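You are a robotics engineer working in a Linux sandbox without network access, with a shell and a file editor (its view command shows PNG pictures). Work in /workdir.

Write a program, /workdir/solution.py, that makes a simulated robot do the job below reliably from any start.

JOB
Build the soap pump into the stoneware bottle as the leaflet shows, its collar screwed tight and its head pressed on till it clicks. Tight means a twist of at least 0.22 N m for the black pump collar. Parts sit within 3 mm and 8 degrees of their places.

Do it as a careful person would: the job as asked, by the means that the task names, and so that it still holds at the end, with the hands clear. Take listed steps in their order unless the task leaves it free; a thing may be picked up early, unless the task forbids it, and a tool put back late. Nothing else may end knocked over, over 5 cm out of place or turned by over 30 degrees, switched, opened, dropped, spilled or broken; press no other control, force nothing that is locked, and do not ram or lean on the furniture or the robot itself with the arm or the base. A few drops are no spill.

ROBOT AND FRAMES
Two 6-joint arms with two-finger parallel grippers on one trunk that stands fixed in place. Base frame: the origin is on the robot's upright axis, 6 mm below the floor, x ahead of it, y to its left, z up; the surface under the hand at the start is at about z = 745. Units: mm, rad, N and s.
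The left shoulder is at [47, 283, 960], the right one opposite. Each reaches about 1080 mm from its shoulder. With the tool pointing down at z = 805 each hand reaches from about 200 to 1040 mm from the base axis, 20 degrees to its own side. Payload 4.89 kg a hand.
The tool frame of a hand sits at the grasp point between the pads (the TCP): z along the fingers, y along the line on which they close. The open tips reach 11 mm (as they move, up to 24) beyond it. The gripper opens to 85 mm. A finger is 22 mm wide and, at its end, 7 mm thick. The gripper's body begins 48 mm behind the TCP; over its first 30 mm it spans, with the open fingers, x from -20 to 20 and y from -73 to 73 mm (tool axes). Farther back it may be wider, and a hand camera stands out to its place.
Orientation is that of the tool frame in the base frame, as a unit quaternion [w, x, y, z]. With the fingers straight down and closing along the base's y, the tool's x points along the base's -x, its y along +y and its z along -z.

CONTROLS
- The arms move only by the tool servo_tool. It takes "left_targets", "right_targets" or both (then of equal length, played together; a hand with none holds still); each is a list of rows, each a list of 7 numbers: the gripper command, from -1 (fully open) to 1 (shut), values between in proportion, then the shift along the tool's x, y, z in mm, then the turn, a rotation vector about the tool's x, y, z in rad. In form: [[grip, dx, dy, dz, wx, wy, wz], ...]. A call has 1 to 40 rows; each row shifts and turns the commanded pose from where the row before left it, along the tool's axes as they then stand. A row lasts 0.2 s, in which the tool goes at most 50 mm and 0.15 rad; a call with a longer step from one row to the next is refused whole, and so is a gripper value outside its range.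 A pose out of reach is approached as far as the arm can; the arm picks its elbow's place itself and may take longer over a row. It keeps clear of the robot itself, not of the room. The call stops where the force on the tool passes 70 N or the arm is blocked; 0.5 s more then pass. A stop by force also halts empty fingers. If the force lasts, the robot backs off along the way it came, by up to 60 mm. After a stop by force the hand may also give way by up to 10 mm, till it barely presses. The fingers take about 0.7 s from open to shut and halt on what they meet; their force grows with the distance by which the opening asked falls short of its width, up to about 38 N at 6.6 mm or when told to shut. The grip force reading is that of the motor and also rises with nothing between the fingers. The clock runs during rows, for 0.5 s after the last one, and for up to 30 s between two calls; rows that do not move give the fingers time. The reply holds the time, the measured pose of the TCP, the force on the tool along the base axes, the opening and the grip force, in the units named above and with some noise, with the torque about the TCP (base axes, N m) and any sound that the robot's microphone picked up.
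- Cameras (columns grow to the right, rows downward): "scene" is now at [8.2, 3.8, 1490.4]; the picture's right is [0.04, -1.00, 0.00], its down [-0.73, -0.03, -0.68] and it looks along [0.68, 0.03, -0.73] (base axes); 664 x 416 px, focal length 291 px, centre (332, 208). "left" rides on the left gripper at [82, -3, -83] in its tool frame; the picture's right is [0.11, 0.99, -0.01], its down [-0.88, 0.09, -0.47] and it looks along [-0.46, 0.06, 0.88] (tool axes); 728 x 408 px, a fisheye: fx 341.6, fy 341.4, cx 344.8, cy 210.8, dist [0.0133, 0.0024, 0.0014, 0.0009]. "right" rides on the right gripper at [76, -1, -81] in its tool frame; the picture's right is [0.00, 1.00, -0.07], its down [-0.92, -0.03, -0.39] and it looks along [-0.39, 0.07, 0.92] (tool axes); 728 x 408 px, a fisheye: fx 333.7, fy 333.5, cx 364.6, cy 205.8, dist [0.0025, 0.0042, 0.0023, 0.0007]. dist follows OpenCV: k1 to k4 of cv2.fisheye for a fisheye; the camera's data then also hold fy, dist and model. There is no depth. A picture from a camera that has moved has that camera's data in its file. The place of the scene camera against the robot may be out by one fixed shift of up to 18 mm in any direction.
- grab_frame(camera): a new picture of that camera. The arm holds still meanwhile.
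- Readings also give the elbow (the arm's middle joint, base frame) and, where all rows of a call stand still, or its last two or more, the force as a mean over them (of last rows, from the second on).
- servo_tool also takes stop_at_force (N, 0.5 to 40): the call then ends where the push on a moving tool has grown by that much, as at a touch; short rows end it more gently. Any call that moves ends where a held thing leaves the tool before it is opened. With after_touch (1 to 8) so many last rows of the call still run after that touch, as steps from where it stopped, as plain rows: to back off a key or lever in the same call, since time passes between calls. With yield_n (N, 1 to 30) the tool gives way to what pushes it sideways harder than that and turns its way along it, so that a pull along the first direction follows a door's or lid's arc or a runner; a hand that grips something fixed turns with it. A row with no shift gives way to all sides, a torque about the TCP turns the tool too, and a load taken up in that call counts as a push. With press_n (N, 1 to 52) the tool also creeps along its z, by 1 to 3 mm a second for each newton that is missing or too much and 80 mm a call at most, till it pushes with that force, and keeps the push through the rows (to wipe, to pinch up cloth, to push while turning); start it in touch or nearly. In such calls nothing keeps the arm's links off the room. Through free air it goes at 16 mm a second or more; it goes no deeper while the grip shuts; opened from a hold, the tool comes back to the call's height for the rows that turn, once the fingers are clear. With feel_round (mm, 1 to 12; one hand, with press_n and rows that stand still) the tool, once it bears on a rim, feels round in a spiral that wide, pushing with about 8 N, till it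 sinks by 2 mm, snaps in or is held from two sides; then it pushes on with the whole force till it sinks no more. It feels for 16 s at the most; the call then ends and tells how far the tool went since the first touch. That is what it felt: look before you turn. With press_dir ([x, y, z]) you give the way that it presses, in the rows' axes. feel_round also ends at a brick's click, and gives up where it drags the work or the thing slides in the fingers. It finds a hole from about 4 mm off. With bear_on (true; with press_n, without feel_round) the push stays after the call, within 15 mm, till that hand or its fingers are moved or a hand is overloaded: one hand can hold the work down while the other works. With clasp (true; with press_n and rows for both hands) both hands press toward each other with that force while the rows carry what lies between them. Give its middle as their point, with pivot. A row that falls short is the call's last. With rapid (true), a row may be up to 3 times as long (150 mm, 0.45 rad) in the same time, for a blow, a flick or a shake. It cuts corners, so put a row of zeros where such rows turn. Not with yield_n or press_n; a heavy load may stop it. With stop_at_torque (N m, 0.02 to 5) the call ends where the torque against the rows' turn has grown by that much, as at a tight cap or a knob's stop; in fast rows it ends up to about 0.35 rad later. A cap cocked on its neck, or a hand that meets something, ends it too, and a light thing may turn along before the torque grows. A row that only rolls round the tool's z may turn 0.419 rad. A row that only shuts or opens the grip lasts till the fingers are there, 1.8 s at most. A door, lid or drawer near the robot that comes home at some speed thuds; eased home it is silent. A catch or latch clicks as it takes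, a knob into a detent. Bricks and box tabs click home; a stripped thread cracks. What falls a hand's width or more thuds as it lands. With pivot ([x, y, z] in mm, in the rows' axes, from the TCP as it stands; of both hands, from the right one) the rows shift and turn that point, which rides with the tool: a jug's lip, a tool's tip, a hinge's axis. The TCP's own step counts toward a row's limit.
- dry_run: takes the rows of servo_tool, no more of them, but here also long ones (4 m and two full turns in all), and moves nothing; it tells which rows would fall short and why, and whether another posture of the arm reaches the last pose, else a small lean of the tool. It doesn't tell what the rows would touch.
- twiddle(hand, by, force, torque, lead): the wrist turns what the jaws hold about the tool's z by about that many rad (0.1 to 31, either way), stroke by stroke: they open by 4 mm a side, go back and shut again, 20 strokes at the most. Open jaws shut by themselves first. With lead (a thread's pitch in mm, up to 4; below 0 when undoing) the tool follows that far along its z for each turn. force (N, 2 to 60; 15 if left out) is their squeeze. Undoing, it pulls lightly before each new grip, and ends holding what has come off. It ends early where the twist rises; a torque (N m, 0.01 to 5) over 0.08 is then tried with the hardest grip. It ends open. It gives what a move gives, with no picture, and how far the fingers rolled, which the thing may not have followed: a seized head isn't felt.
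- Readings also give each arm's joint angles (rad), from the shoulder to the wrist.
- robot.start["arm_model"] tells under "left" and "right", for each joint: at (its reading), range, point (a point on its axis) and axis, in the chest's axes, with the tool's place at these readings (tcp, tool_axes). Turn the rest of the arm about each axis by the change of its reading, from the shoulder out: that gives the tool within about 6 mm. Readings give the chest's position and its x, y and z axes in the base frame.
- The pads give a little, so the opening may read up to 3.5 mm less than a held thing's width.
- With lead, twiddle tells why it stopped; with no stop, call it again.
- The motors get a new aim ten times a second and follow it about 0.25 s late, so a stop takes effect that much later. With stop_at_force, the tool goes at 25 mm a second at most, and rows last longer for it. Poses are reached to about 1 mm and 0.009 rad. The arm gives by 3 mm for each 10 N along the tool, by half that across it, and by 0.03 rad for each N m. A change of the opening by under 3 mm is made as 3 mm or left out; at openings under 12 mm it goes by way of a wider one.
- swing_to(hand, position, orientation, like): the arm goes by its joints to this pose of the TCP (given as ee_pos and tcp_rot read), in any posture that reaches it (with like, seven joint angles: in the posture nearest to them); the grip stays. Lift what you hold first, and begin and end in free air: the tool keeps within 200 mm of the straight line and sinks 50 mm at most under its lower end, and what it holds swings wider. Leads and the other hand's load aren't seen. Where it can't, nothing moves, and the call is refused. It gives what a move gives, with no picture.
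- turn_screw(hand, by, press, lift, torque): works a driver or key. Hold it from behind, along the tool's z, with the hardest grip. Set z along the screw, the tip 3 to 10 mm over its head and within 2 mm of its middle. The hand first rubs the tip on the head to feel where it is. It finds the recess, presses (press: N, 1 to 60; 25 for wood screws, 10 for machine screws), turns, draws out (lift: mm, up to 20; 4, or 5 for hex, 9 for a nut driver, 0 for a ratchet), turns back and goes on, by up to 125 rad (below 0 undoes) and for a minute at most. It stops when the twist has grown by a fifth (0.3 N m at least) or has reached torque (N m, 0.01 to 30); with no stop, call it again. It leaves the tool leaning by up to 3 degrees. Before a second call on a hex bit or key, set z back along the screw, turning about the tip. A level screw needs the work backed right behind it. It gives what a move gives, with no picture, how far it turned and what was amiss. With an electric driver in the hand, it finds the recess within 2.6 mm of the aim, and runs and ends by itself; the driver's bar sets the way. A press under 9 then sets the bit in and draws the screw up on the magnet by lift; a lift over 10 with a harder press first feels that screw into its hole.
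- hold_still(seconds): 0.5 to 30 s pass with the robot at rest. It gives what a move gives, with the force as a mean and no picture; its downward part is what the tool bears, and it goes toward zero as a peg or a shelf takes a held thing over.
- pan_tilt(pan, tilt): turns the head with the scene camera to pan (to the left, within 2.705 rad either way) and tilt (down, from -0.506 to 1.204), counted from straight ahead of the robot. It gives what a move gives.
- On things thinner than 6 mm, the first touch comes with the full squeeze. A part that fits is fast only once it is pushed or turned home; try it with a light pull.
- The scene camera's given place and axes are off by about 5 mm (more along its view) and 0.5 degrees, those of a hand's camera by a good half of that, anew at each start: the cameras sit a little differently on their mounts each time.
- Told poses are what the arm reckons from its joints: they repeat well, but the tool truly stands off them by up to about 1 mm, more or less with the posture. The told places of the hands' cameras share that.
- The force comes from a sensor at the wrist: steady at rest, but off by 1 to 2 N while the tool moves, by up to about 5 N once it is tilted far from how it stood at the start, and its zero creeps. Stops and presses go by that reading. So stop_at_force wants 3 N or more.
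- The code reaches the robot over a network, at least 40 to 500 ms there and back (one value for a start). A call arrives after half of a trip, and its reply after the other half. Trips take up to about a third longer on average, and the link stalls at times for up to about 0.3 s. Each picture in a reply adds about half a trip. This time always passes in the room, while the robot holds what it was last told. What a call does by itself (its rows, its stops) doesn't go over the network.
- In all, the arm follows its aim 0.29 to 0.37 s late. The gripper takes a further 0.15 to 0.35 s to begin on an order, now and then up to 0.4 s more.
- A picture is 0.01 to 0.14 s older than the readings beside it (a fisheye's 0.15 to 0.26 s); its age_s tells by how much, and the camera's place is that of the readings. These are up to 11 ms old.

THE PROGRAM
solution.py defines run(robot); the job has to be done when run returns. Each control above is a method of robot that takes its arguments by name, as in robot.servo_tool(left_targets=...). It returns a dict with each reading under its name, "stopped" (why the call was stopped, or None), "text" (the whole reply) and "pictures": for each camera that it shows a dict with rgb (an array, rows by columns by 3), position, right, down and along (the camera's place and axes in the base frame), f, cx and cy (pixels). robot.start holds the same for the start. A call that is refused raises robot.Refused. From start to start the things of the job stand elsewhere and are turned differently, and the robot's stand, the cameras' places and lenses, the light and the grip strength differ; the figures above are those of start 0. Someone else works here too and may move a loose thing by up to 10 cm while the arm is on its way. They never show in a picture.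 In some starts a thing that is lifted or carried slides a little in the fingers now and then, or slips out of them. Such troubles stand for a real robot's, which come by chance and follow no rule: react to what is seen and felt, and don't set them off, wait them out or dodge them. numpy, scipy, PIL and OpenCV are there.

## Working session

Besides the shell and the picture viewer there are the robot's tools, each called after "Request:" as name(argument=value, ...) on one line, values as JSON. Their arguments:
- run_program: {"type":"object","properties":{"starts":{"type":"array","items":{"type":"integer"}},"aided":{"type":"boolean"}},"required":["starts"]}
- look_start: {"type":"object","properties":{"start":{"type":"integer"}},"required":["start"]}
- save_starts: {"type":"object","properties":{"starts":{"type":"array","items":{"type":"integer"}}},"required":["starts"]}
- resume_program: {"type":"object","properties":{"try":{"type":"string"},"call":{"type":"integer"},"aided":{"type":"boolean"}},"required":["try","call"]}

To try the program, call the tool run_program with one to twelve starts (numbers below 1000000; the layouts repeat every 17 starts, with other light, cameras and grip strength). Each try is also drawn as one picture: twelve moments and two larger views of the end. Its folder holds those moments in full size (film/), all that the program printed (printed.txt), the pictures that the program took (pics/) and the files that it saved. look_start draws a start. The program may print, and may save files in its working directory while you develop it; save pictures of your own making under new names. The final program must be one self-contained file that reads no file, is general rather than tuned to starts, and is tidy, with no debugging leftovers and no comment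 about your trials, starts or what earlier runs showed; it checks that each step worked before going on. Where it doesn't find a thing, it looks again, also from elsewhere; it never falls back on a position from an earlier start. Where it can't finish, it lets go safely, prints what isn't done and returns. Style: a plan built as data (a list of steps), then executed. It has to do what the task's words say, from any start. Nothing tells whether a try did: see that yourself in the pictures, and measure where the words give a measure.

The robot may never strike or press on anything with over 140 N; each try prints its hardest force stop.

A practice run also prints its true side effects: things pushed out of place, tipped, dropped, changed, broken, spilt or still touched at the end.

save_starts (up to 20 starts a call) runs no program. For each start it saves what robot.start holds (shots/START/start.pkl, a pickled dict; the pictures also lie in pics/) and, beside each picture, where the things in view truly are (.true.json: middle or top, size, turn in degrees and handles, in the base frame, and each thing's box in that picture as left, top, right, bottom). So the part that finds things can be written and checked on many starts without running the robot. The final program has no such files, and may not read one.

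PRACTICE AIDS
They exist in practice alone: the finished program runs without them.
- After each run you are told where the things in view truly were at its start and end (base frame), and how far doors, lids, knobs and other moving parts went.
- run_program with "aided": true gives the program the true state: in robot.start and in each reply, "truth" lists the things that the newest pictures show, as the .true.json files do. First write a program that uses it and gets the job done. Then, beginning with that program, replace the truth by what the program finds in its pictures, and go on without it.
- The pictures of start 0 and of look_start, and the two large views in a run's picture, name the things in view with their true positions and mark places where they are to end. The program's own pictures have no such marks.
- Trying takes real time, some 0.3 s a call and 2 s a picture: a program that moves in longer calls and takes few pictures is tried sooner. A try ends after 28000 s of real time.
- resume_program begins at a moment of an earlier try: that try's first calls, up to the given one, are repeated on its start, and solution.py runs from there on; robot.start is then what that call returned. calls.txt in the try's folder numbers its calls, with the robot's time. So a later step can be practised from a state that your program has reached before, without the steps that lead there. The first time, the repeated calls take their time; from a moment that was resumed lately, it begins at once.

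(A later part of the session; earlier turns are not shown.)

```bash
cd /workdir && cat src/e_*.py src/f_*.py
```

```text
# ---------------------------------------------------------------- the room, and ways through it

TABLE_Z = 745.0       # about: the cameras measure it
NEAREST = 290.0       # parts aren't looked for nearer to the robot than this
FAR = 40.0            # gaps wider than this aren't told apart


class Room:
    """What is known of the things on the table, and where an arm can go among them."""

    def __init__(self, robot):
        self.robot = robot
        self.poses = {}           # the parts that stand or lie somewhere, by name
        self.built = []           # those of them that sit in or on the bottle
        self.last_seen = {}       # where each of the other parts was last
        self.false_leads = {name: [] for name in PARTS}     # where they seemed to be, but not from close by
        self.bottle_lost = True   # its place has to be found before anything else
        self.arms = [Arm(robot, side, self.last_seen) for side in ('left', 'right')]
        self.table_z, self.furniture = TABLE_Z, []

    def furnish(self, board):
        """Lay out the fixed things by the board's place and size."""
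        self.board, self.scale = board.pose, board.size
        self.half = BOARD_HALF * self.scale
        self.table_z = self.board.p[2] - BOARD_THICKNESS * self.scale
        self.shapes = {name: Shape(name, self.scale) for name in PARTS}
        leaflet = self.board @ Pose([self.half[0] + 10, 0, -BOARD_THICKNESS], turn(Y * 18 * DEG))
        leaflet_room = (0, -320, 0), (150, 320, 290)
        pegs = [(self.board @ Pose([x, y, 0]), radius, height) for x, y, radius, height in np.array(PEGS) * self.scale]
        self.furniture = [box(Pose(), (200, -900, 0), (1500, 900, self.table_z)),
                          box(self.board, (*-self.half, -20), (*self.half, 0)), box(leaflet, *leaflet_room),
                          *(cylinder(foot, 0, height, radius) for foot, radius, height in pegs)]
        self.fixtures = [Body(Mesh(box_loft(*leaflet_room)), leaflet),
                         *(Body(Mesh(turned_loft(((0, 0), (0, radius), (height, radius), (height, 0)), 16)), foot)
                           for foot, radius, height in pegs)]
        self.leaflet = self.furniture[2]
        self.ball_stand = pegs[0][0].shifted(Z * 12.5 * self.scale)

    def other(self, arm):
        return self.arms[arm is self.arms[0]]

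    def ground(self, points):
        """The places on the board or the table that lie under these points."""
        on_board = (abs(self.board.inward(points)[..., :2]) < self.half).all(-1)
        return points * (1, 1, 0) + np.where(on_board, self.board.p[2], self.table_z)[..., None] * Z

    def over_bottle(self, height):
        """The pose at this nominal height on the bottle's axis."""
        return self.poses['bottle'].shifted(Z * height * self.scale)

    def height_of(self, pose):
        """The nominal height of a pose over the bottle's foot."""
        return (pose.p[2] - self.poses['bottle'].p[2]) / self.scale

    def centred(self, pose, play=0.0):
        """The pose, shifted to within this play of the bottle's axis."""
        off = (pose.p - self.poses['bottle'].p) * (1, 1, 0)
        return pose.shifted(unit(off) * min(norm(off), play) - off)

    def top(self, name):
        return self.poses[name].outward(Z * self.shapes[name].height)

    def forget(self, name):
        """Give up the pose of a part. Returns where its bulk was."""
        self.last_seen[name] = self.poses.pop(name).outward(Z * PARTS[name].bulk * self.scale)
        return self.last_seen[name]

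    def safe_height(self):
        """A height at which a hand passes over whatever may stand on the table unseen."""
        return self.board.p[2] + (185 + 45 * bool(self.built) if self.bottle_lost else 95)

    def is_over_bottle(self, place):
        return norm((place - self.poses['bottle'].p)[:2]) < 25

    def is_home(self, name, slack=2.7):
        return name in self.built and norm(self.poses[name].p - self.over_bottle(PARTS[name].seat).p) < slack

    def body(self, name, pose=None, give=NO_GIVE):
        return Body(self.shapes[name].mesh, pose or self.poses[name], give, PARTS[name].tint)

    def held_body(self, arm, give=NO_GIVE):
        body = self.body(arm.load.name, arm.pose @ arm.load.pose, give)
        if PARTS[arm.load.name].soft:
            body.mesh = body.mesh.squashed(arm.opening / arm.load.width)
        return body

    def bodies(self, without=()):
        return (self.fixtures + [self.body(name) for name in self.poses if name not in without]
                + [self.held_body(arm) for arm in self.arms if arm.load and arm.load.name not in without])

    def blocks(self, without=()):
        return self.furniture + [Block(pose @ block.pose, block.half, block.radius)
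                                 for name, pose in self.poses.items() if name not in without
                                 for block in self.shapes[name].blocks]

    def gauge(self, arm, opening, without=(), other_pose=None):
        """A function that gives the gaps between the arm at a pose and each obstacle."""
        blocks = self.blocks(without)
        points = hand_points(opening)
        if arm.load and arm.load.name not in without:
            points = np.vstack([points, arm.load.pose.outward(self.shapes[arm.load.name].points)])
        spread = norm(points + 50 * Z).max()
        other = self.other(arm)
        other_pose = other_pose or other.pose
        other_links = other.links(other_pose)
        blocks += [Block(other_pose @ Pose(box.mean(0)), (box[1] - box[0]) / 2 + 5)
                   for box in hand_boxes(other.opening)]
        blocks.append(cylinder(other_pose, -300, -95, 48))

        def gaps(pose):
            least = np.full(len(blocks) + 1, FAR)
            links = arm.links(pose)
            if links is None or abs(arm.roll(pose)) > arm.roll_limit + 0.02:
                return least - np.inf
            if other_links is not None:
                apart = norm(links[:, None, :3] - other_links[:, :3]) - links[:, 3:] - other_links[:, 3]
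                least[-1] = min(FAR, apart.min() - 15)
            hand = pose.outward(points)
            centres = np.vstack([links[:, :3], pose.p - 50 * pose.z])
            for i, block in enumerate(blocks):
                away = block.distance(centres)
                least[i] = min(FAR, (away[:-1] - links[:, 3]).min())
                if away[-1] - spread < least[i]:
                    least[i] = min(least[i], block.distance(hand).min())
            return least
        return gaps

    def route(self, arm, goal, opening=None, other_pose=None):
        """Waypoints that lead up, across and down to the goal and keep clear; None if there are none."""
        gaps = self.gauge(arm, opening or arm.opening, other_pose=other_pose)
        start = arm.pose
        at_start, at_goal = max(gaps(start).min(), -FAR), gaps(goal).min()
        if at_goal < 1:
            return None

        def clear(pose, widening):
            wanted = min(at_start + widening * norm(pose.p - start.p), at_goal + widening * norm(pose.p - goal.p))
            return gaps(pose).min() >= min(wanted - 1.5, 5 + 80 * widening)

        def raised(end, level, back, lean):
            if end.p[2] >= level:
                return end
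            outward = heading(azimuth(end.p - arm.base))
            return Pose(end.p + Z * (level - end.p[2]) - back * outward, turn(np.cross(outward, Z) * lean * DEG) @ end.R)

        for widening, height, bend in product((0.25, 0.06, 0), (240, 310, 380, 440), ((0, 0), (0, 25), (70, 0), (120, 25))):
            waypoints = [raised(end, self.table_z + height, *bend) for end in (start, goal)] + [goal]
            poses = [pose for a, b in zip([start] + waypoints, waypoints) for pose in arm.between(a, b, 15, 0.15)]
            if all(clear(pose, widening) for pose in waypoints + poses[::-5] + poses):
                return waypoints
        return None

    def travel(self, arm, goal):
        waypoints = self.route(arm, goal)
        if waypoints is None:
            raise Trouble(f'the {arm.side} arm finds no free way')
        if not arm.follow(waypoints, step=25 if arm.load else 40) or norm(arm.pose.p - goal.p) > 8:
            raise Trouble(f'the {arm.side} arm was stopped on its way')

    def travel_to_any(self, arm, goals):
        """Go to the first of these poses that is free. Returns whether there was one."""
        gaps = self.gauge(arm, arm.opening)
        goal = next((goal for goal in goals if gaps(goal).min() > 14 and self.route(arm, goal)), None)
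        if goal:
            self.travel(arm, goal)
        return bool(goal)

    def park(self, arm):
        if norm(arm.pose.p - arm.parking.p) > 10:
            self.travel(arm, arm.parking)

# ---------------------------------------------------------------- finding things

@lru_cache(64)
def hand_mesh(opening):
    return Mesh(*(box_loft(low - 0.8, high + 0.8) for low, high in hand_boxes(opening)[:-2]))


def hand_body(pose, opening):
    return Body(hand_mesh(round(opening)), pose)


def pad_bodies(pose, opening):
    """The dark rubber facings of the two fingers."""
    half = np.array([(PAD_HALF_WIDTH, 0, -37.1), (PAD_HALF_WIDTH, 0, -4.8), (9.6, 0, -1.45), (6.2, 0, 0)])
    rim, face = np.vstack([half * (-1, 1, 1), half[::-1]]), 0.69 * Y
    mesh = Mesh(np.array([0 * rim - face, rim - face, rim + face, 0 * rim + face]))
    mesh.sharp[:] = False
    return [Body(mesh, pose @ Pose([0, side * (opening / 2 + 0.87), tip_reach(opening)]), tint='dark')
            for side in (1, -1)]


def board_mesh():
    bevel = 0.8
    return Mesh(box_loft((*(bevel - BOARD_HALF), -BOARD_THICKNESS), (*(BOARD_HALF - bevel), -bevel)))


def spot_board(views, z):
    """The board is the oblong that is darker than what lies round it."""
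    step = 5.0
    xs, ys = np.arange(200, 1250, step), span(750, step)
    floor = lattice(xs, ys, [z])
    slopes, count = 0, 0.5
    for view in views:
        seen = view.shows(floor).reshape(len(xs), -1).astype(np.float32)
        seen = cv2.erode(seen, np.ones((7, 7)))
        light = blur(np.log(sample(view.rgb, view.project(floor)).mean(1) + 8).reshape(seen.shape), 1.5)
        slope = np.array(np.gradient(light))
        slopes, count = slopes + seen * slope / (np.hypot(*slope) + 0.03), count + seen
    slopes = blur((slopes / count).transpose(1, 2, 0), 1)
    offsets = span(400, step)
    plane, found = lattice(offsets, offsets, [0]), []
    for yaw, size in product(span(44 * DEG, 2 * DEG), (0.92, 0.97, 1.02, 1.07)):
        inside = ramp((abs(plane @ turn(Z * yaw))[:, :2] - BOARD_HALF * size).max(1), step, -step)
        kernels = np.gradient(inside.reshape(len(offsets), -1).astype(np.float32))
        scores = -sum(cv2.filter2D(slopes[..., k], -1, kernels[k], borderType=cv2.BORDER_CONSTANT) for k in (0, 1))
        found.append((scores.max(), yaw, size, scores.argmax()))
    _, yaw, size, at = max(found)
    return Body(board_mesh(), Pose(floor[at], turn(Z * yaw)), (20, 20, 20, 0, 0, 0.05, 0.05), size=size)


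def calibrate(camera, sightings):
    """Correct a hand camera's place by where it shows its own pads."""
    for reach in (10, 3):
        shifts = lattice(*[span(reach, reach / 14)] * 3)
        scores = sum(match(pad, [view], -shifts @ view.pose.R.T) for view, pad in sightings)
        camera.nudge([*shifts[np.argmax(scores)], 0, 0, 0])
    return fit(sightings, spreads=(1.5, 1, 0.8), loose=[camera])


NO_SHIFT = np.zeros((1, 3))
FAINTLY_SEEN, SEEN, PLAINLY_SEEN = 0.24, 0.27, 0.45       # scores of a match


def flat_shifts(reach):
    return lattice(span(reach, reach / 12), span(reach, reach / 12), [0])


def best_views(views, body, others, count):
    """The views that show the most of a body."""
    shown = [Trace(view, body, others, density=10).share / view.pixel_size(body.middle) for view in views]
    return [views[i] for i in np.argsort(shown)[::-1][:count] if shown[i] > 0]


def best_match(body, poses, views, shifts, others):
    """Put the body at the best of these poses, shifted, and return its score."""
    scores = np.array([match(replace(body, pose=pose), views, shifts, others) for pose in poses])
    i, j = np.unravel_index(scores.argmax(), scores.shape)
    body.pose = poses[i].shifted(shifts[j])
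    return scores[i, j]


def best_fit(body, trials, views, others):
    """Fit these copies of the body, each with its handicap. It takes the best one's pose; returns that one's score."""
    results = []
    for trial, handicap in trials:
        fit(product(views, [trial]), others)
        results.append((match(trial, views, NO_SHIFT, others)[0] - handicap, trial.pose))
    score, body.pose = max(results, key=lambda result: result[0])
    return score


def patches(room, tint, height, views, others):
    """Places over the board and round it where the views agree on a tint, the clearest first."""
    xs, ys = np.arange(-440, 170, 4.0), span(480, 4.0)
    floor = room.ground(room.board.outward(lattice(xs, ys, [0])))
    total, count = 0, 0.7
    for view in views:
        seen = view.shows(floor + Z * height, others).reshape(len(xs), -1).astype(np.float32)
        seen = cv2.erode(seen, np.ones((3, 3))) / view.pixel_size(floor).reshape(seen.shape) ** 2
        values = sample(blur(view.tint(tint), 1.5), view.project(floor + Z * height)).reshape(seen.shape)
        total, count = total + seen * values, count + seen
    agreed = blur((total / count) ** 2, 1.5)
    agreed -= blur(agreed, 12)
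    agreed.flat[floor[:, 0] < NEAREST] = 0
    peaks = np.flatnonzero((agreed == cv2.dilate(agreed, np.ones((7, 7)))) & (agreed > 0.03))
    return floor[peaks[np.argsort(-agreed.flat[peaks])]]


def refine(name, body, views, others):
    """Fit a part that lies somewhere: flat on its top, unless the views show that it leans. Returns its score."""
    may_lean = len(views) > 1 and name != 'bottle' and not PARTS[name].shiny
    gives = [(FLAT_GIVE, 0)] + [(FREE_GIVE, 0.05)] * may_lean
    return best_fit(body, [(replace(body, give=give), handicap) for give, handicap in gives], views, others)


def try_at(room, name, place, tilt, views, others):
    """How well a part fits near a place when it lies at this tilt, and its pose then."""
    part = PARTS[name]
    bulk, rest = Z * part.bulk * room.scale, turn(X * tilt * DEG)
    height = -((room.shapes[name].points - bulk) @ rest.T)[:, 2].min()
    body = room.body(name, Pose(place + Z * height - rest @ bulk, rest))
    views = best_views(views, body, others, 4)
    is_round = tilt % 180 == 0 and not part.faced
    for yaws, reach in [([0], 18)] if is_round else [(np.arange(0, 360, 15), 18), (span(10, 2.5), 5)]:
        poses = [spun(body.pose, body.pose.outward(bulk), turn(Z * yaw * DEG)) for yaw in yaws]
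        best_match(body, poses, views[:3], flat_shifts(reach), others)
    body.pose = body.pose.shifted(Z * (room.ground(body.pose.outward(bulk)) - room.ground(place))[2])
    return refine(name, body, views, others) - 0.04 * (tilt != part.rests[0]), body.pose


def with_label_ahead(room, pose, views, others):
    """Of the bottle's four quarter turns, the one that has the label where the glaze isn't."""
    label = lattice([LABEL[1][0] + 0.5], span(12, 4), np.arange(40, 77, 4)) * room.scale

    def glaze(turned):
        points, blockers = turned.outward(label), [*others, room.body('bottle', turned)]
        seen = [sample(view.tint('green'), view.project(points[view.shows(points, blockers)])) for view in views
                if unit(view.pose.p - points[0]) @ turned.x > 0.15]
        return np.concatenate([[0.6] * 10, *seen]).mean()
    return min((pose.nudged([0, 0, 0, 0, 0, k * np.pi / 2]) for k in range(4)), key=glaze)


def light_at(view, points):
    return sample(view.rgb, view.project(points)).mean(1)


def ball_on_stand(room, views, others):
    """Without the ball, the top of its stand shows a hole that is much darker than the board."""
    top = room.ball_stand.p + Z * 1.5
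    views = [view for view in views if view.pixel_size(top) < 1.4 and unit(view.pose.p - top)[2] > 0.65]
    views = best_views(views, room.body('ball', room.ball_stand), others, 3)
    lights = [light_at(view, top + flat_shifts(1.2)).min() / np.median(light_at(view, top + 13 * circle(24)))
              for view in views]
    return bool(lights) and np.median(lights) > 0.2


def spot(room, name, views, places=None):
    """Search the views for a part, at these places or everywhere. Returns its pose, or None."""
    part, ignored = PARTS[name], [name] + room.built * (name == 'bottle')
    others, blocks = room.bodies(without=ignored), room.blocks(without=ignored)

    def doubt(place):
        return 0.12 * sum(norm(place - lead) < 15 for lead in room.false_leads[name])

    if name == 'ball' and not doubt(room.ball_stand.p) and ball_on_stand(room, views, others):
        return room.ball_stand
    if places is None:
        places = patches(room, part.tint, part.bulk if name == 'bottle' else min(part.bulk, 12), views, others)
        places = [place for place in places if gap_to(blocks, place + Z * 13) > 3][:6]
    if name == 'ball':
        places = [room.ball_stand.p + Z, *places]         # it can sit on the stand's rim
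    points = np.vstack([room.shapes[name].points, Z * part.bulk * room.scale])
    solids = [block for block in blocks if block is not room.leaflet]
    best = SEEN, None
    for place in places:
        for score, pose in [try_at(room, name, place, tilt, views, others) for tilt in part.rests]:
            score -= doubt(pose.outward(points[-1]))
            if score > best[0] and gap_to(solids, pose.outward(points)) > -3:
                best = score, pose
        if best[0] > PLAINLY_SEEN:
            break
    return with_label_ahead(room, best[1], views, others) if best[1] and name == 'bottle' else best[1]


def track(room, name, view):
    """Refit a part that should lie where it was seen. Returns whether it may still do so."""
    body, others = room.body(name), room.bodies(without=[name])
    if room.poses[name] is room.ball_stand:
        return ball_on_stand(room, [view], others)
    if Trace(view, body, others).share < 0.55:
        return True
    score = best_match(body, [body.pose], [view], flat_shifts(6), others)
    if PARTS[name].shiny:
        return score > SEEN and norm(body.pose.p - room.poses[name].p) < 4
    if max(score, refine(name, body, [view], others)) < SEEN:
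        return False
    room.poses[name] = body.pose
    return True


def move_bottle(room, pose):
    """Note the bottle's new pose; what is built into it goes along."""
    move = pose @ room.poses.get('bottle', pose).inverse()
    room.poses.update({name: move @ room.poses[name] for name in room.built}, bottle=pose)


def fit_bottle(room, views, load=None, covers=()):
    """Fit the bottle with what is built into it, and a held part (its body, by name) along with them.
    The later views are tied to the first by all of these."""
    fast = [name for name in room.built if PARTS[name].snug and room.is_home(name)]
    loose = {name: room.body(name, room.centred(room.poses[name]), SWAY_GIVE)
             for name in room.built if not (PARTS[name].snug or PARTS[name].sunk)}
    bottle = replace(room.body('bottle', give=STAND_GIVE), riders=[room.body(name) for name in fast])
    bodies = dict(load or {}, bottle=bottle, **loose)
    fit(product(views, bodies.values()), [*room.bodies(without=[*bodies, *fast]), *covers], loose=views[1:])
    move_bottle(room, bottle.pose)
    room.poses.update({name: room.centred(body.pose, play=2) for name, body in loose.items()})


def track_bottle(room, views, covers=()):
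    """Refit the bottle, which may have shifted a little and be partly hidden by the covers.
    Returns whether it is there."""
    bottle, others = room.body('bottle'), [*room.bodies(without=['bottle']), *covers]
    yaws = [bottle.pose.nudged([0, 0, 0, 0, 0, yaw * DEG]) for yaw in (0, -6, 6)]
    best_match(bottle, yaws, views, flat_shifts(6), others)
    move_bottle(room, bottle.pose)
    fit_bottle(room, views, covers=covers)
    return match(room.body('bottle'), views, NO_SHIFT, others)[0] > FAINTLY_SEEN


def track_load(room, arm, views):
    """Refit the part in a hand, which may have slid or swung between the pads. Returns its score."""
    hand, others = arm.pose, room.bodies(without=[arm.load.name])
    body = room.held_body(arm, HELD_GIVE)
    swings = [spun(body.pose, body.pose.outward(arm.load.pinch), turn(hand.y * a * DEG)) for a in span(12, 3)]
    slid = replace(body)
    best_match(slid, swings, views, lattice(span(7, 0.7), [0], span(7, 0.7)) @ hand.R.T, others)
    score = best_fit(body, [(replace(body), 0), (slid, 0.04)], views, others)
    fit_bottle(room, views, {arm.load.name: body})
    arm.load.pose = hand.inverse() @ body.pose
    return score


def spot_on_bottle(room, name, views):
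    """The pose of a part that sits on the bottle's axis, at or over its seat; None if it doesn't."""
    part, others = PARTS[name], room.bodies(without=[name])
    seat = room.over_bottle(part.seat)
    body = room.body(name, seat, UPWARD_GIVE if part.snug else PLAY_GIVE)
    yaws = [seat.nudged([0, 0, 0, 0, 0, yaw * DEG]) for yaw in span(180 * part.faced, 5)]
    heights = np.arange(-2, part.let_go[1] - part.seat + 5, 0.4)
    best_match(body, yaws, views, lattice([0], [0], heights), others)
    if best_fit(body, [(body, 0)], views, others) < SEEN:
        return None
    return seat if part.snug and norm(body.pose.p - seat.p) < 1 else body.pose


def light_in_bore(room, view):
    """Looking down the chamber: how light its middle and the ring round that are, against its flange."""
    def light(height, radii):
        rings = np.vstack([radius * room.scale * circle(24) for radius in radii])
        return np.median(light_at(view, room.over_bottle(height).outward(rings)))
    flange = light(PARTS['chamber'].seat + 127, (14, 15.5))
    return light(102, (1, 2, 3)) / flange, light(102, (6.8, 7.6)) / flange


def spot_in_chamber(room, name, view):
    """The ball shows as a light disc within a black ring, and the spring's coils light up that ring."""
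    middle, ring = light_in_bore(room, view)
    ball_is_bare = ring < 0.42 * middle
    return room.over_bottle(PARTS[name].seat) if ball_is_bare == (name == 'ball') else None
```

```bash
cd /workdir && cat src/g_*.py src/i_*.py
```

```text
# ---------------------------------------------------------------- where to look from, and how to take hold

SPARE_OPENING = 14.0
HOVER = 45.0                                        # how far over a part the hand stops to look at it
LEANS = (0, 6, 12, 20, 30, 42, 55, 70, 84, 96, 115, 128, 140, 160, 179)     # of the fingers from a part's axis
PAD_PLACES = ((0, 4), (0, 2.7), (4, 3), (7, 3.5), (-7, 3.5))      # for a pinch: off the pads' middle, behind their tips


def viewpoints(arm, target, distances, elevations, bearings, slant):
    """Poses of a hand whose camera sees the target. Angles are in degrees: bearings count from
    straight ahead toward the arm's own side, and the slant lies between fingers and line of sight."""
    for distance, elevation, bearing in product(distances, elevations, bearings):
        outward = heading(arm.sign * bearing * DEG)
        sight = -outward * np.cos(elevation * DEG) - Z * np.sin(elevation * DEG)
        axes = axes_from(sight, outward - Z) @ turn(Y * slant * DEG)
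        yield Pose(target - sight * distance - axes @ arm.camera.mount.p, axes)


def by_cost(options):
    """The options, given with their costs first, from the cheapest on."""
    return [option[1:] for option in sorted(options, key=lambda option: option[0])]


def holds_on(room, name, grip):
    """The holds at a grip that keep the fingers off the rest of the part and off what it lies on, with their costs."""
    part, pose = PARTS[name], room.poses[name]
    pinch, width = np.array([grip.ahead, 0, grip.height]) * room.scale, grip.width * room.scale
    along = pose.R.T @ (axes_from(-pose.x, Z) if grip.ahead else axes_from(-pose.z, pose.x if part.faced else Z))
    fingers = hand_points(width + 2)
    hinge, leans = (X, (90,)) if grip.end_to_end else (Y, LEANS)
    for spin, lean in product(range(0, 360, 15), {*leans, *np.negative(leans)}):
        axes = along @ turn(Z * spin * DEG) @ turn(hinge * lean * DEG)
        slopes = Z @ pose.R @ axes
        if slopes[2] > -0.55:
            continue
        for aside, depth in ((0, part.depth), *PAD_PLACES):
            hand = Pose(pinch + axes @ (aside * np.sign(slopes[0]), 0, depth - tip_reach(width)), axes)
            points = hand.outward(fingers)
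            if gap_to(room.furniture[:2], pose.outward(points)) > 0.5 and gap_to(room.shapes[name].blocks, points) > 0:
                cost = max(angle_between(slopes, -Z) / DEG, abs(lean)) + 60 * abs(slopes[1]) + 15 * (hand.x[2] > 0.3)
                yield cost + 2 * abs(aside), Hold(name, hand.inverse(), pinch, width)
                break


def ways_to_take(room, name, grip):
    """The arms and holds with which a part can be taken at a grip as it lies, with their costs."""
    holds = list(holds_on(room, name, grip))
    for arm in room.arms:
        gaps = room.gauge(arm, grip.width + SPARE_OPENING, [name], room.other(arm).parking)
        across = arm.sign * (room.poses['bottle'].p - room.poses[name].p)[1]
        for cost, hold in holds:
            hand = hand_for(room, hold)
            low = gaps(hand)
            if low[:2].min() > -1 and low[2:].min() > 3 and gaps(hand.shifted(Z * (HOVER + 15))).min() > 3:
                yield cost + 3 * abs(arm.roll(hand)) - 2 * min(low[2:].min(), 18) + 0.04 * across, arm, hold


def hand_for(room, hold):
    return room.poses[hold.name] @ hold.pose.inverse()


def choices_of_hold(room, name):
    """Arms and holds with which a part can be set in, then ones with which it can be laid down more handily."""
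    first, *others = PARTS[name].grips
    ways = list(ways_to_take(room, name, first))
    yield from islice((way for way in by_cost(ways) if setting_axes(room, *way) is not None), 6)
    ways += [(cost + 20, arm, hold) for grip in others for cost, arm, hold in ways_to_take(room, name, grip)]
    yield from by_cost((0.3 * cost + ways_to_lay(room, hold)[0][0], arm, hold) for cost, arm, hold in ways)[:12]


def choose_hold(room, name):
    for arm, hold in choices_of_hold(room, name):
        over = hand_for(room, hold).shifted(Z * HOVER)
        if room.route(arm, over, hold.width + SPARE_OPENING, room.other(arm).parking):
            return arm, hold
    raise Trouble(f'no hand can get at the {name}')


def setting_axes(room, arm, hold, spare_roll=0.2):
    """How to turn a part that is held so as it goes into the bottle; None if it can't go in so."""
    part, bottle, hand = PARTS[hold.name], room.poses['bottle'], hold.pose.inverse()
    if angle_between(hand.z, -Z) > (part.lean + 3) * DEG or abs(hold.width - part.width * room.scale) > 1:
        return None
    gaps = room.gauge(arm, hold.width + SPARE_OPENING, ['bottle', hold.name, *room.built], room.other(arm).parking)
    heights = part.let_go[0], room.height_of(Pose(room.top(part.onto))) + 25
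    bulk, aside = hand.outward([60, 0, -300]), heading(arm.sign * 115 * DEG)
    choices = [bottle.R @ turn(Z * spin * DEG) for spin in ([0] if part.faced else range(0, 360, 10))]
    for axes in sorted(choices, key=lambda axes: -aside @ axes @ bulk):
        poses = [Pose(room.over_bottle(height).p, axes) @ hand for height in heights]
        if all(gaps(pose).min() > 10 and abs(arm.roll(pose)) < arm.roll_limit - spare_roll for pose in poses):
            return axes
    return None


def way_up(room, arm):
    """The way to lift a load so that it keeps off what stands close to it."""
    gaps = room.gauge(arm, arm.opening)
    return max([Z, *unit(Z + 0.4 * circle(8))],
               key=lambda way: 20 * way[2] + min(8, *(gaps(arm.pose.shifted(way * d))[2:].min() for d in (12, 25, 40))))


def ways_to_lay(room, hold):
    """The directions of a held part that can point up as it is laid down, so that it stays as it is or
    tips on toward its handiest rest: pairs of a cost and a direction, the best first."""
    part, hand = PARTS[hold.name], hold.pose.inverse()
    tilts, bearings = np.meshgrid(np.arange(part.rests[0], 186, 3) * DEG, np.arange(0, 360, 15) * DEG)
    ups = heading(bearings) * np.sin(tilts)[..., None] + Z * np.cos(tilts)[..., None]
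    floors = (ups @ room.shapes[hold.name].points.T).min(-1)
    bulk_heights = part.bulk * room.scale * ups[..., 2] - floors
    corners = hand.outward([corner for box in hand_boxes(hold.width + SPARE_OPENING) for corner in product(*box.T)])
    good = (np.diff(bulk_heights, append=0) > 0) & (ups @ hand.z < -0.45) & ((ups @ corners.T).min(-1) > floors - 2.5)
    costs = 2 * tilts / DEG + bulk_heights + 10 * ups @ hand.z
    _, distinct = np.unique(ups[good].round(3) + 0, axis=0, return_index=True)
    return sorted(zip(costs[good][distinct], ups[good][distinct]), key=lambda way: way[0]) + [(720, -hand.z)]


def resting_places(room, arm):
    """Poses of a hand at which its load lies in a free place on the board, the handiest first."""
    name, hand_on_part = arm.load.name, arm.load.pose.inverse()
    part, blocks = PARTS[name], room.blocks()[2:]
    gaps = room.gauge(arm, arm.load.width + SPARE_OPENING, [name])
    places = room.board.outward(lattice([-105, -55, 0], span(250, 25), [0]) * room.scale)
    room_round = np.min([block.distance(places + Z * 5) for block in blocks], 0).clip(max=70)
    room_round += norm(places - room.poses['bottle'].p).clip(max=150)
    places = places[np.argsort(0.1 * norm(places - arm.base) - room_round)[:8]]
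    bulk = Z * part.bulk * room.scale
    for (_, up), yaw, place in product(ways_to_lay(room, arm.load)[:40], sorted(span(180, 30), key=abs), places):
        axes = axes_from(up, X if part.faced else Z).T
        axes = turn(Z * (yaw + 180) * DEG) @ axes
        points = (room.shapes[name].points - bulk) @ axes.T
        middle = place - Z * points[:, 2].min()
        hand = Pose(middle - axes @ bulk, axes) @ hand_on_part
        low = gaps(hand)
        if low[:2].min() > -3 and low[2:].min() > 15 and gap_to(blocks, middle + points) > 15:
            yield hand


def screwing_holds(room):
    """The arms that can steady the bottle while the other turns the collar, each with its pose in
    the bottle's frame; the best first."""
    bottle, options = room.poses['bottle'], []
    collar = room.over_bottle(PARTS['collar'].seat + 30).p
    for holder in room.arms:
        worker = room.other(holder)
        if not worker.reaches(worker.rolled(collar + Z * 70, -Z, 0)):
            continue
        gaps = room.gauge(holder, FULL_OPENING, ['bottle'], worker.parking)
        for face, pitch, side, height in product((90, 180, 270), (30, 20, 10), (-1, 1), (60, 72, 84)):
            outward = heading(face * DEG + np.pi / 2 * round((azimuth(room.board.x) - azimuth(bottle.x)) / (np.pi / 2)))
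            way = -outward * np.cos(pitch * DEG) - Z * np.sin(pitch * DEG)
            hold = Pose(outward * 20 + Z * height * room.scale, axes_from(way, side * Z))
            hand = bottle @ hold
            clear = min(gaps(hand.shifted(-hand.z * back)).min() for back in (0, 30, 60))
            if clear > 6:
                worker_gaps = room.gauge(worker, 58, ['bottle', *room.built], hand)
                apart = min(worker_gaps(worker.rolled(collar, -Z, roll)).min() for roll in span(2.7, 0.45))
                if apart > 3:
                    options.append((-min(clear, 12) - min(apart, 15), holder, hold))
    return by_cost(options)


# ---------------------------------------------------------------- the plan

ATTEMPTS = 6

PLAN = [
    ('find the board and the parts', survey, {}),
    ('set the red seal into the neck', install, dict(name='seal')),
    ('press the seal home', press_home, dict(name='seal', opening=20, forces=(25, 48))),
    ('lower the white chamber through the seal', install, dict(name='chamber')),
    ('press the chamber home', press_home, dict(name='chamber', opening=14, forces=(20, 40))),
    ('let the ball into the chamber', install, dict(name='ball')),
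    ('set the spring on the ball', install, dict(name='spring')),
    ('set the blue piston on the spring', install, dict(name='piston')),
    ('press the piston home', press_home, dict(name='piston', opening=0, forces=(15,))),
    ('set the black collar over the piston', install, dict(name='collar')),
    ('screw the collar tight', screw_collar, {}),
    ('slide the yellow sleeve onto the piston', install, dict(name='sleeve')),
    ('set the head on, its nozzle over the label', install, dict(name='head')),
    ('press the head on till it clicks', press_home, dict(name='head', opening=0, forces=(22, 32, 42, 52, 52))),
    ('see that the nozzle has stayed over the label', turn_nozzle, {}),
    ('take the hands away', clear_hands, {}),
]


def carry_out(room, title, action, details):
    """Try a step till its own checks pass. Returns whether they did."""
    for _ in range(ATTEMPTS):
        try:
            if room.bottle_lost and 'bottle' in room.poses:
                search(room, ['bottle'], room.poses['bottle'].p)
            action(room, **details)
            return True
        except (Trouble, room.robot.Refused) as trouble:
            print(f'{title}: {trouble}')
            recover(room)
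    return False


def recover(room):
    for _ in range(3):
        try:
            return clear_hands(room)
        except (Trouble, room.robot.Refused) as trouble:
            print(f'while clearing the hands: {trouble}')


def run(robot):
    room = Room(robot)
    for number, step in enumerate(PLAN):
        if not carry_out(room, *step):
            print('Not done: ' + '; '.join(title for title, _, _ in PLAN[number:]))
            return
    print('The pump is built.')
```

```bash
cd /workdir && cat src/h_*.py
```

```text
# ---------------------------------------------------------------- looking

# Rounds of places to look at, in the board's frame (y toward the arm's side), each with a bearing.
BOARD_ROUND = ((-90, 190, 180), (40, 190, 140), (-40, 20, 150))
WIDER_ROUNDS = (((60, 60, 110), (-220, 60, 140), (-120, 280, 150), (50, 240, 180)),
                ((-300, 150, 170), (-150, 400, 170), (30, 380, 150), (0, 100, 90), (-130, 100, 110)))


def view_of(room, picture, camera):
    return View(picture, camera, [hand_body(arm.pose, arm.opening) for arm in room.arms])


def look(room, arm):
    arm.rest()
    view = view_of(room, room.robot.grab_frame(camera=arm.side)['pictures'][arm.side], arm.camera)
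    view.balance(room.board.outward(lattice(span(120, 15), span(280, 15), [0])))
    return view


def tour(room, stations, distances=(320, 360, 400), elevations=(65, 55, 75, 45)):
    """Views by both hands. For an arm, stations gives the places to look at, each with a bearing."""
    views = []
    for arm in sorted(room.arms, key=lambda arm: -norm(arm.pose.p - arm.parking.p)):
        arm.set_jaws(FULL_OPENING)
        for target, bearing in stations(arm):
            poses = viewpoints(arm, target, distances, elevations, (bearing, 180), 15)
            if room.travel_to_any(arm, (pose for pose in poses if pose.p[2] > room.safe_height())):
                views.append(look(room, arm))
        room.park(arm)
    return views


def tour_board(room, spots):
    return tour(room, lambda arm: [(room.board.outward([x, y * arm.sign, 0]), bearing) for x, y, bearing in spots])


def tour_round(room, place, **manner):
    return tour(room, lambda arm: [(room.ground(place), bearing) for bearing in (165, 115)], **manner)


def note_parts(room, names, views, places=None):
    """Note where the views show these parts. Returns the ones that they don't show."""
    missing = []
    for name in names:
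        pose = spot(room, name, views, places)
        if pose is None:
            missing.append(name)
        elif name == 'bottle':
            move_bottle(room, pose)
            room.bottle_lost = False
        else:
            room.poses[name] = pose
    return missing


def search(room, names, near=None):
    """Look for parts from ever more places, first round the one where they are thought to be."""
    if near is not None:
        names = note_parts(room, names, tour_round(room, near))
    for spots in (WIDER_ROUNDS[0], BOARD_ROUND, WIDER_ROUNDS[1]):
        if names:
            names = note_parts(room, names, tour_board(room, spots))
    if names:
        raise Trouble('not found: the ' + ', the '.join(names))


def find_again(room, name):
    """Search for a part that has gone from its place, then look closely at how it lies."""
    search(room, [name], room.last_seen[name])
    lead = room.forget(name)
    close = tour_round(room, lead, distances=(230, 270, 320), elevations=(50, 65))
    if note_parts(room, [name], close, [room.ground(lead)]):
        room.false_leads[name].append(lead)
        raise Trouble(f'from close by, what looked like the {name} does not')


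def calibrate_arm(arm, views):
    bare = [view.unblocked() for view in views if view.camera is arm.camera]
    sightings = [(view, pad) for view in bare for pad in pad_bodies(view.carrier, FULL_OPENING)]
    if calibrate(arm.camera, sightings) < 0.3:
        raise Trouble(f'the {arm.side} camera does not show its fingers')


def survey(room):
    """Find the board and all the parts."""
    room.poses.clear()
    room.bottle_lost = True
    for arm in room.arms:
        arm.set_jaws(FULL_OPENING)
    pictures = {side: room.robot.grab_frame(camera=side)['pictures'][side] for side in ('scene', 'left', 'right')}
    views = [view_of(room, pictures[arm.side], arm.camera) for arm in room.arms]
    for arm in room.arms:
        calibrate_arm(arm, views)
    overall = views + [view_of(room, pictures['scene'], Camera(Pose(), pictures['scene']))]
    board = spot_board(overall, TABLE_Z + BOARD_THICKNESS)
    fit(product(overall, [board]), spreads=(6, 4, 3, 2, 1.3, 0.9))
    room.furnish(board)
    close = tour_board(room, BOARD_ROUND)
    for arm in room.arms:
        calibrate_arm(arm, views + close)
    if fit(product(close, [board]), spreads=(14, 9, 6, 4, 3, 2, 1.3, 0.9)) < 0.5:
        raise Trouble('the board is not found')
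    room.furnish(board)
    search(room, note_parts(room, sorted(PARTS, key=lambda name: -PARTS[name].width), close))


def watch(room, observer, height, worker_poses=()):
    """Bring a hand's camera beside the bottle, out of the way of the other hand at these poses."""
    observer.set_jaws(FULL_OPENING)
    gauges = [room.gauge(observer, FULL_OPENING, other_pose=pose) for pose in worker_poses]
    poses = viewpoints(observer, room.over_bottle(height).p, (190, 215, 245, 290), (18, 28), (100, 85, 115, 130, 150), 34)
    if not room.travel_to_any(observer, (pose for pose in poses if all(gaps(pose).min() > 12 for gaps in gauges))):
        raise Trouble('there is no free place from which to watch the bottle')


def look_at_bottle(room, *arms, covers=()):
    """Views of the bottle by these hands, and its pose as the first of them finds it."""
    views = [look(room, arm) for arm in arms]
    if not track_bottle(room, views, covers):
        room.bottle_lost = True
        raise Trouble('the bottle is not where it was')
    return views


def look_into_chamber(room, arm):
    arm.set_jaws(60)
    room.park(room.other(arm))
    poses = viewpoints(arm, room.top('chamber'), (150, 180), (90,), (115, 140, 90, 60, 30, 180), 8)
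    if not room.travel_to_any(arm, poses):
        raise Trouble('there is no free place from which to look into the chamber')
    return look_at_bottle(room, arm)[0]


def inspect(room, arm, name):
    """Look whether a part sits in or on the bottle, and note it as built if it does."""
    part = PARTS[name]
    if part.sunk:
        pose = spot_in_chamber(room, name, look_into_chamber(room, arm))
    else:
        covers = [room.body(name, room.over_bottle(part.seat + rise)) for rise in (0, 8) if name not in room.built]
        pose = spot_on_bottle(room, name, look_at_bottle(room, arm, room.other(arm), covers=covers))
    if pose:
        room.poses[name] = pose
        room.built += [name] * (name not in room.built)
    return bool(pose)


# ---------------------------------------------------------------- handling

# Where a part is tried in turn if it doesn't go in: off its line along the pads, and across them.
TRIAL_OFFSETS = ((0, 0), (0, 0), (1.2, 0), (-1.2, 0), (0, 1.2), (0, -1.2), (2.4, 0), (-2.4, 0),
                 (1.4, 1.4), (-1.4, 1.4), (-1.4, -1.4), (1.4, -1.4))


def open_and_lift(arm):
    width, arm.load = arm.load.width, None
    arm.set_jaws(max(width, arm.opening) + SPARE_OPENING)
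    arm.back_off(Z, HOVER)


def reach_for(room, name):
    """Bring an open hand over a part. Returns the arm, and the hold that it is set for."""
    arm, hold = choose_hold(room, name)
    room.park(room.other(arm))
    arm.set_jaws(hold.width + SPARE_OPENING)
    room.travel(arm, hand_for(room, hold).shifted(Z * HOVER))
    return arm, hold


def sound_ground(room, arm):
    """Touch the top below with the open fingers. Returns how much higher than thought it is."""
    start = arm.pose
    fingers = start.outward(hand_points(arm.opening))
    gap = (fingers - room.ground(fingers))[:, 2].min()
    arm.feel(start.shifted(-Z * (gap + 6)), force=4)
    return arm.pose.p[2] - start.p[2] + gap


def close_on(room, arm, hold):
    """From just over a part: lower the hand and close it. Returns whether it holds the part as planned."""
    if not arm.feel(hand_for(room, hold).shifted(Z * 8), step=4):
        return False
    if room.shapes[hold.name].height < 12 and angle_between(arm.pose.z, -Z) < 8 * DEG:
        error = sound_ground(room, arm)
        if abs(error) > 4.5:
            return False
        room.poses[hold.name] = room.poses[hold.name].shifted(Z * error)
    hand = hand_for(room, hold)
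    if not arm.feel(hand) and arm.pose.p[2] > hand.p[2] + 2:
        return False
    arm.set_jaws(0)
    return (6 if PARTS[hold.name].soft else hold.width - 3) < arm.opening < hold.width + 3


def take(room, arm, hold):
    if not close_on(room, arm, hold):
        room.forget(hold.name)
        raise Trouble(f'the fingers did not get hold of the {hold.name}')
    pose = arm.pose.inverse() @ room.poses.pop(hold.name)
    if not PARTS[hold.name].faced:
        pose = Pose(pose.p, axes_from(pose.z, np.cross(Y, pose.z)))     # its y lies along the squeeze
    arm.load = replace(hold, pose=pose.shifted(-Y * pose.outward(hold.pinch)[1]))
    arm.back_off(way_up(room, arm), 40)


def fetch(room, name):
    """Take a part up. Returns the arm that holds it."""
    for _ in range(5):
        if name not in room.poses:
            find_again(room, name)
        arm, hold = reach_for(room, name)
        hand = hand_for(room, hold)
        if not track(room, name, look(room, arm)):
            room.forget(name)
        elif norm(hand_for(room, hold).p - hand.p) < 4:
            take(room, arm, hold)
            return arm
    raise Trouble(f'the {name} does not stay in its place')


def put_down(room, arm):
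    """Lay what a hand holds on the board."""
    room.park(room.other(arm))
    for hand in resting_places(room, arm):
        if room.travel_to_any(arm, [hand.shifted(Z * 25)]):
            arm.feel(hand.shifted(-Z * 6), force=4)
            open_and_lift(arm)
            return
    raise Trouble(f'there is no free place for the {arm.load.name}')


def upright_at(room, arm, foot):
    """The hand's pose at which its load stands upright on this point, the right way round."""
    part = arm.pose @ arm.load.pose
    axes = room.poses['bottle'].R if PARTS[arm.load.name].faced else turn_onto(part.z, Z) @ part.R
    return Pose(foot, axes) @ arm.load.pose.inverse()


def line_up(room, arm, entry):
    """By both cameras, bring the load upright over its opening, with this height on it just short of that."""
    onto = PARTS[arm.load.name].onto
    for _ in range(5):
        views = look_at_bottle(room, arm, room.other(arm))
        if not PARTS[arm.load.name].shiny and track_load(room, arm, views) < 0.15:
            raise Trouble(f'the {arm.load.name} does not sit in the fingers as it should')
        goal = upright_at(room, arm, room.top(onto) + Z * (5 - entry * room.scale))
        if norm(goal.p - arm.pose.p) < 2 and norm(turn_vector(goal.R.T @ arm.pose.R)) < 1.5 * DEG:
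            return
        if not arm.reaches(goal):
            raise Trouble(f'the {arm.load.name} sits askew in the fingers')
        if not arm.feel(goal, step=2.5):
            raise Trouble(f'the {arm.load.name} touched something short of its opening')


def lower_in(room, arm, offset):
    """Lower the lined-up load till it can be let go. Returns whether it got that far."""
    part = PARTS[arm.load.name]
    mouth = room.top(part.onto) - Z * part.entries[-1] * room.scale + offset
    end = room.over_bottle(part.let_go[0]).p
    gentle = min(part.push, 8)
    for foot, force, step in ((mouth + Z * 1.5, gentle, 1), (mouth - Z * 3, gentle, 1), (end, part.push, 1.5)):
        if not arm.feel(upright_at(room, arm, foot), force, step):
            break
    return room.height_of(arm.pose @ arm.load.pose) < part.let_go[1]


def set_in(room, arm, axes):
    """Carry the load to the bottle, turned so, and lower it in."""
    name, hold = arm.load.name, arm.load.pose.inverse()
    part = PARTS[name]
    top = room.top(part.onto)
    room.travel(arm, Pose(top + Z * 16, axes) @ hold)
    watch(room, room.other(arm), room.height_of(Pose(top)) + 15, [Pose(room.over_bottle(part.let_go[0]).p, axes) @ hold])
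    for entry in part.entries[:-1]:
        line_up(room, arm, entry)
    for along, across in TRIAL_OFFSETS:
        line_up(room, arm, part.entries[-1])
        lined_up = arm.pose
        if lower_in(room, arm, along * unit(np.cross(arm.pose.y, Z)) + across * arm.pose.y):
            return
        arm.follow([arm.pose.shifted(Z * (lined_up.p - arm.pose.p))], step=3)
    raise Trouble(f'the {name} does not go in')


def install(room, name):
    """Take a part, if need be lay it down the right way up and take it anew, and set it into its place."""
    if name not in room.poses and room.is_over_bottle(room.last_seen[name]) and check_bottle_for(room, name):
        return
    for _ in range(5):
        arm = fetch(room, name)
        axes = setting_axes(room, arm, arm.load, spare_roll=0.1)
        if axes is None:
            put_down(room, arm)
            continue
        arm.clicked = False
        set_in(room, arm, axes)
        open_and_lift(arm)
        if inspect(room, arm, name):
            return
        raise Trouble(f'the {name} is not on the bottle')
    raise Trouble(f'the {name} does not come to lie so that it can be set in')


def hover(room, opening):
    """Bring the nearer hand over what is built, and the other beside it to watch. Returns the first."""
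    top = room.over_bottle(max(room.height_of(Pose(room.top(name))) for name in ['bottle', *room.built])).p
    for arm in sorted(room.arms, key=lambda arm: norm(arm.pose.p - top)):
        hand = Pose(top + Z * tip_reach(0), axes_from(-Z, heading(arm.sign * 115 * DEG)))
        if arm.reaches(hand.shifted(Z * HOVER)):
            if room.route(arm, hand.shifted(Z * HOVER)) is None:
                room.park(room.other(arm))
            room.travel(arm, hand.shifted(Z * HOVER))
            arm.set_jaws(opening)
            watch(room, room.other(arm), room.height_of(Pose(top)), [hand.shifted(-Z * 15)])
            return arm
    raise Trouble('no hand reaches over the bottle')


def check_bottle_for(room, name):
    return inspect(room, hover(room, 60), name)


def press_home(room, name, opening, forces):
    """Press on a part's top with the finger tips, unless it is home already."""
    if room.is_home(name, slack=1.5):
        return
    arm = hover(room, opening)
    top = room.over_bottle(room.height_of(Pose(room.top(name)))).p
    hand = Pose(top + Z * tip_reach(opening), arm.pose.R)
    if arm.feel(hand.shifted(Z * 4), step=4):
        arm.feel(hand.shifted(-Z * 10))
    arm.clicked = False
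    for force in forces:
        arm.servo(np.zeros((8, 6)), press_n=force)
        if arm.clicked:
            break
    arm.back_off(Z, HOVER)
    arm.set_jaws(60)
    if not inspect(room, arm, name) or not (arm.clicked or room.is_home(name)):
        raise Trouble(f'the {name} is not home')


def turn_nozzle(room):
    """Turn the head till its nozzle stands over the label, unless it does already."""
    def angle_to_go():
        return wrap(azimuth(room.poses['bottle'].x) - azimuth(room.poses['head'].x))

    if abs(angle_to_go()) < 4 * DEG:
        return
    arm, hold = reach_for(room, 'head')
    watch(room, room.other(arm), PARTS['head'].seat, [hand_for(room, hold)])
    if not inspect(room, arm, 'head') or not close_on(room, arm, hold):
        raise Trouble('the fingers did not get hold of the head')
    arm.follow([spun(arm.pose, room.poses['head'].p, turn(Z * angle_to_go()))], turn_step=0.03, stop_at_torque=0.3)
    arm.set_jaws(hold.width + SPARE_OPENING)
    arm.back_off(Z, HOVER)
    if not inspect(room, arm, 'head') or abs(angle_to_go()) > 4 * DEG:
        raise Trouble('the nozzle is not over the label')


TIGHT = 0.4       # N m


def steady_bottle(room):
    """Take the bottle by its body. Returns the arm that holds it."""
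    for arm in room.arms:
        room.park(arm)
    for holder, hold in screwing_holds(room):
        holder.set_jaws(FULL_OPENING)
        if room.travel_to_any(holder, [room.poses['bottle'] @ hold @ Pose(-Z * 70)]):
            look_at_bottle(room, holder)
            for back in (25, 0):
                if not holder.feel(room.poses['bottle'] @ hold @ Pose(-Z * back), step=4):
                    raise Trouble('the fingers touched something beside the bottle')
            holder.set_jaws(PARTS['bottle'].width * room.scale + 5)
            holder.set_jaws(0)
            if abs(holder.opening - PARTS['bottle'].width * room.scale) > 3:
                raise Trouble('the fingers did not close on the bottle')
            return holder
    raise Trouble('no hand can steady the bottle')


def screw_stroke(arm, idle_twist):
    """Turn the gripped collar as far as the wrist goes. Returns whether it has come tight."""
    twist, firm = 0, 0
    while arm.roll(arm.pose) < 2.4:
        angle = 0.25 if twist < 0.15 else 0.04
        if not arm.servo([[0, 0, 0, 0, 0, angle], [0] * 6, [0] * 6], press_n=6):
            raise Trouble('the hand was stopped while it turned the collar')
        twist = arm.torque[2] - idle_twist
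        firm += twist > 0.3
        if twist > 0.6 or firm >= 3 and twist > TIGHT:
            return True
    return False


def screw_collar(room):
    """One hand steadies the bottle while the other turns the collar down, stroke by stroke."""
    part = PARTS['collar']
    width = part.width * room.scale
    over_foot = part.grips[0].height * room.scale - part.depth + tip_reach(width)
    level, lowest = (pose.p[2] + over_foot for pose in (room.poses['collar'], room.over_bottle(part.seat)))
    holder = steady_bottle(room)
    arm = room.other(holder)

    def on_axis(z, roll=-2.6):
        return arm.rolled(np.array([*room.poses['bottle'].p[:2], z]), -Z, roll)

    arm.set_jaws(width + SPARE_OPENING)
    room.travel(arm, on_axis(level + 60))
    for _ in range(8):
        fit_bottle(room, [look(room, arm), look(room, holder)])
        if not arm.feel(on_axis(level), step=4):
            raise Trouble('the fingers touched something over the collar')
        idle_twist = arm.torque[2]
        arm.set_jaws(0)
        if abs(arm.opening - width) > 3:
            raise Trouble('the fingers did not close on the collar')
        tight = screw_stroke(arm, idle_twist)
        level = max(lowest, arm.pose.p[2])
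        arm.set_jaws(width + SPARE_OPENING)
        if tight:
            break
        arm.follow([on_axis(level + 15, arm.roll(arm.pose)), on_axis(level + 15)])
    arm.back_off(Z, 65)
    holder.set_jaws(FULL_OPENING)
    holder.back_off(-holder.pose.z, 70)
    if not (check_bottle_for(room, 'collar') and room.is_home('collar') and tight):
        raise Trouble('the collar has not come tight on its seat')


def clear_hands(room):
    """Lay down or let go of whatever is held, and take both hands well away."""
    for arm in sorted(room.arms, key=lambda arm: -arm.pose.p[2]):
        if arm.load:
            arm.back_off(Z, 30 + room.shapes[arm.load.name].height)
            put_down(room, arm)
        elif norm(arm.pose.p - arm.parking.p) > 10:
            arm.set_jaws(max(arm.asked_opening, arm.opening + SPARE_OPENING * (arm.asked_opening == 0)))
            arm.back_off(-arm.pose.z, 60)
    for arm in sorted(room.arms, key=lambda arm: -arm.pose.p[2]):
        room.park(arm)
```

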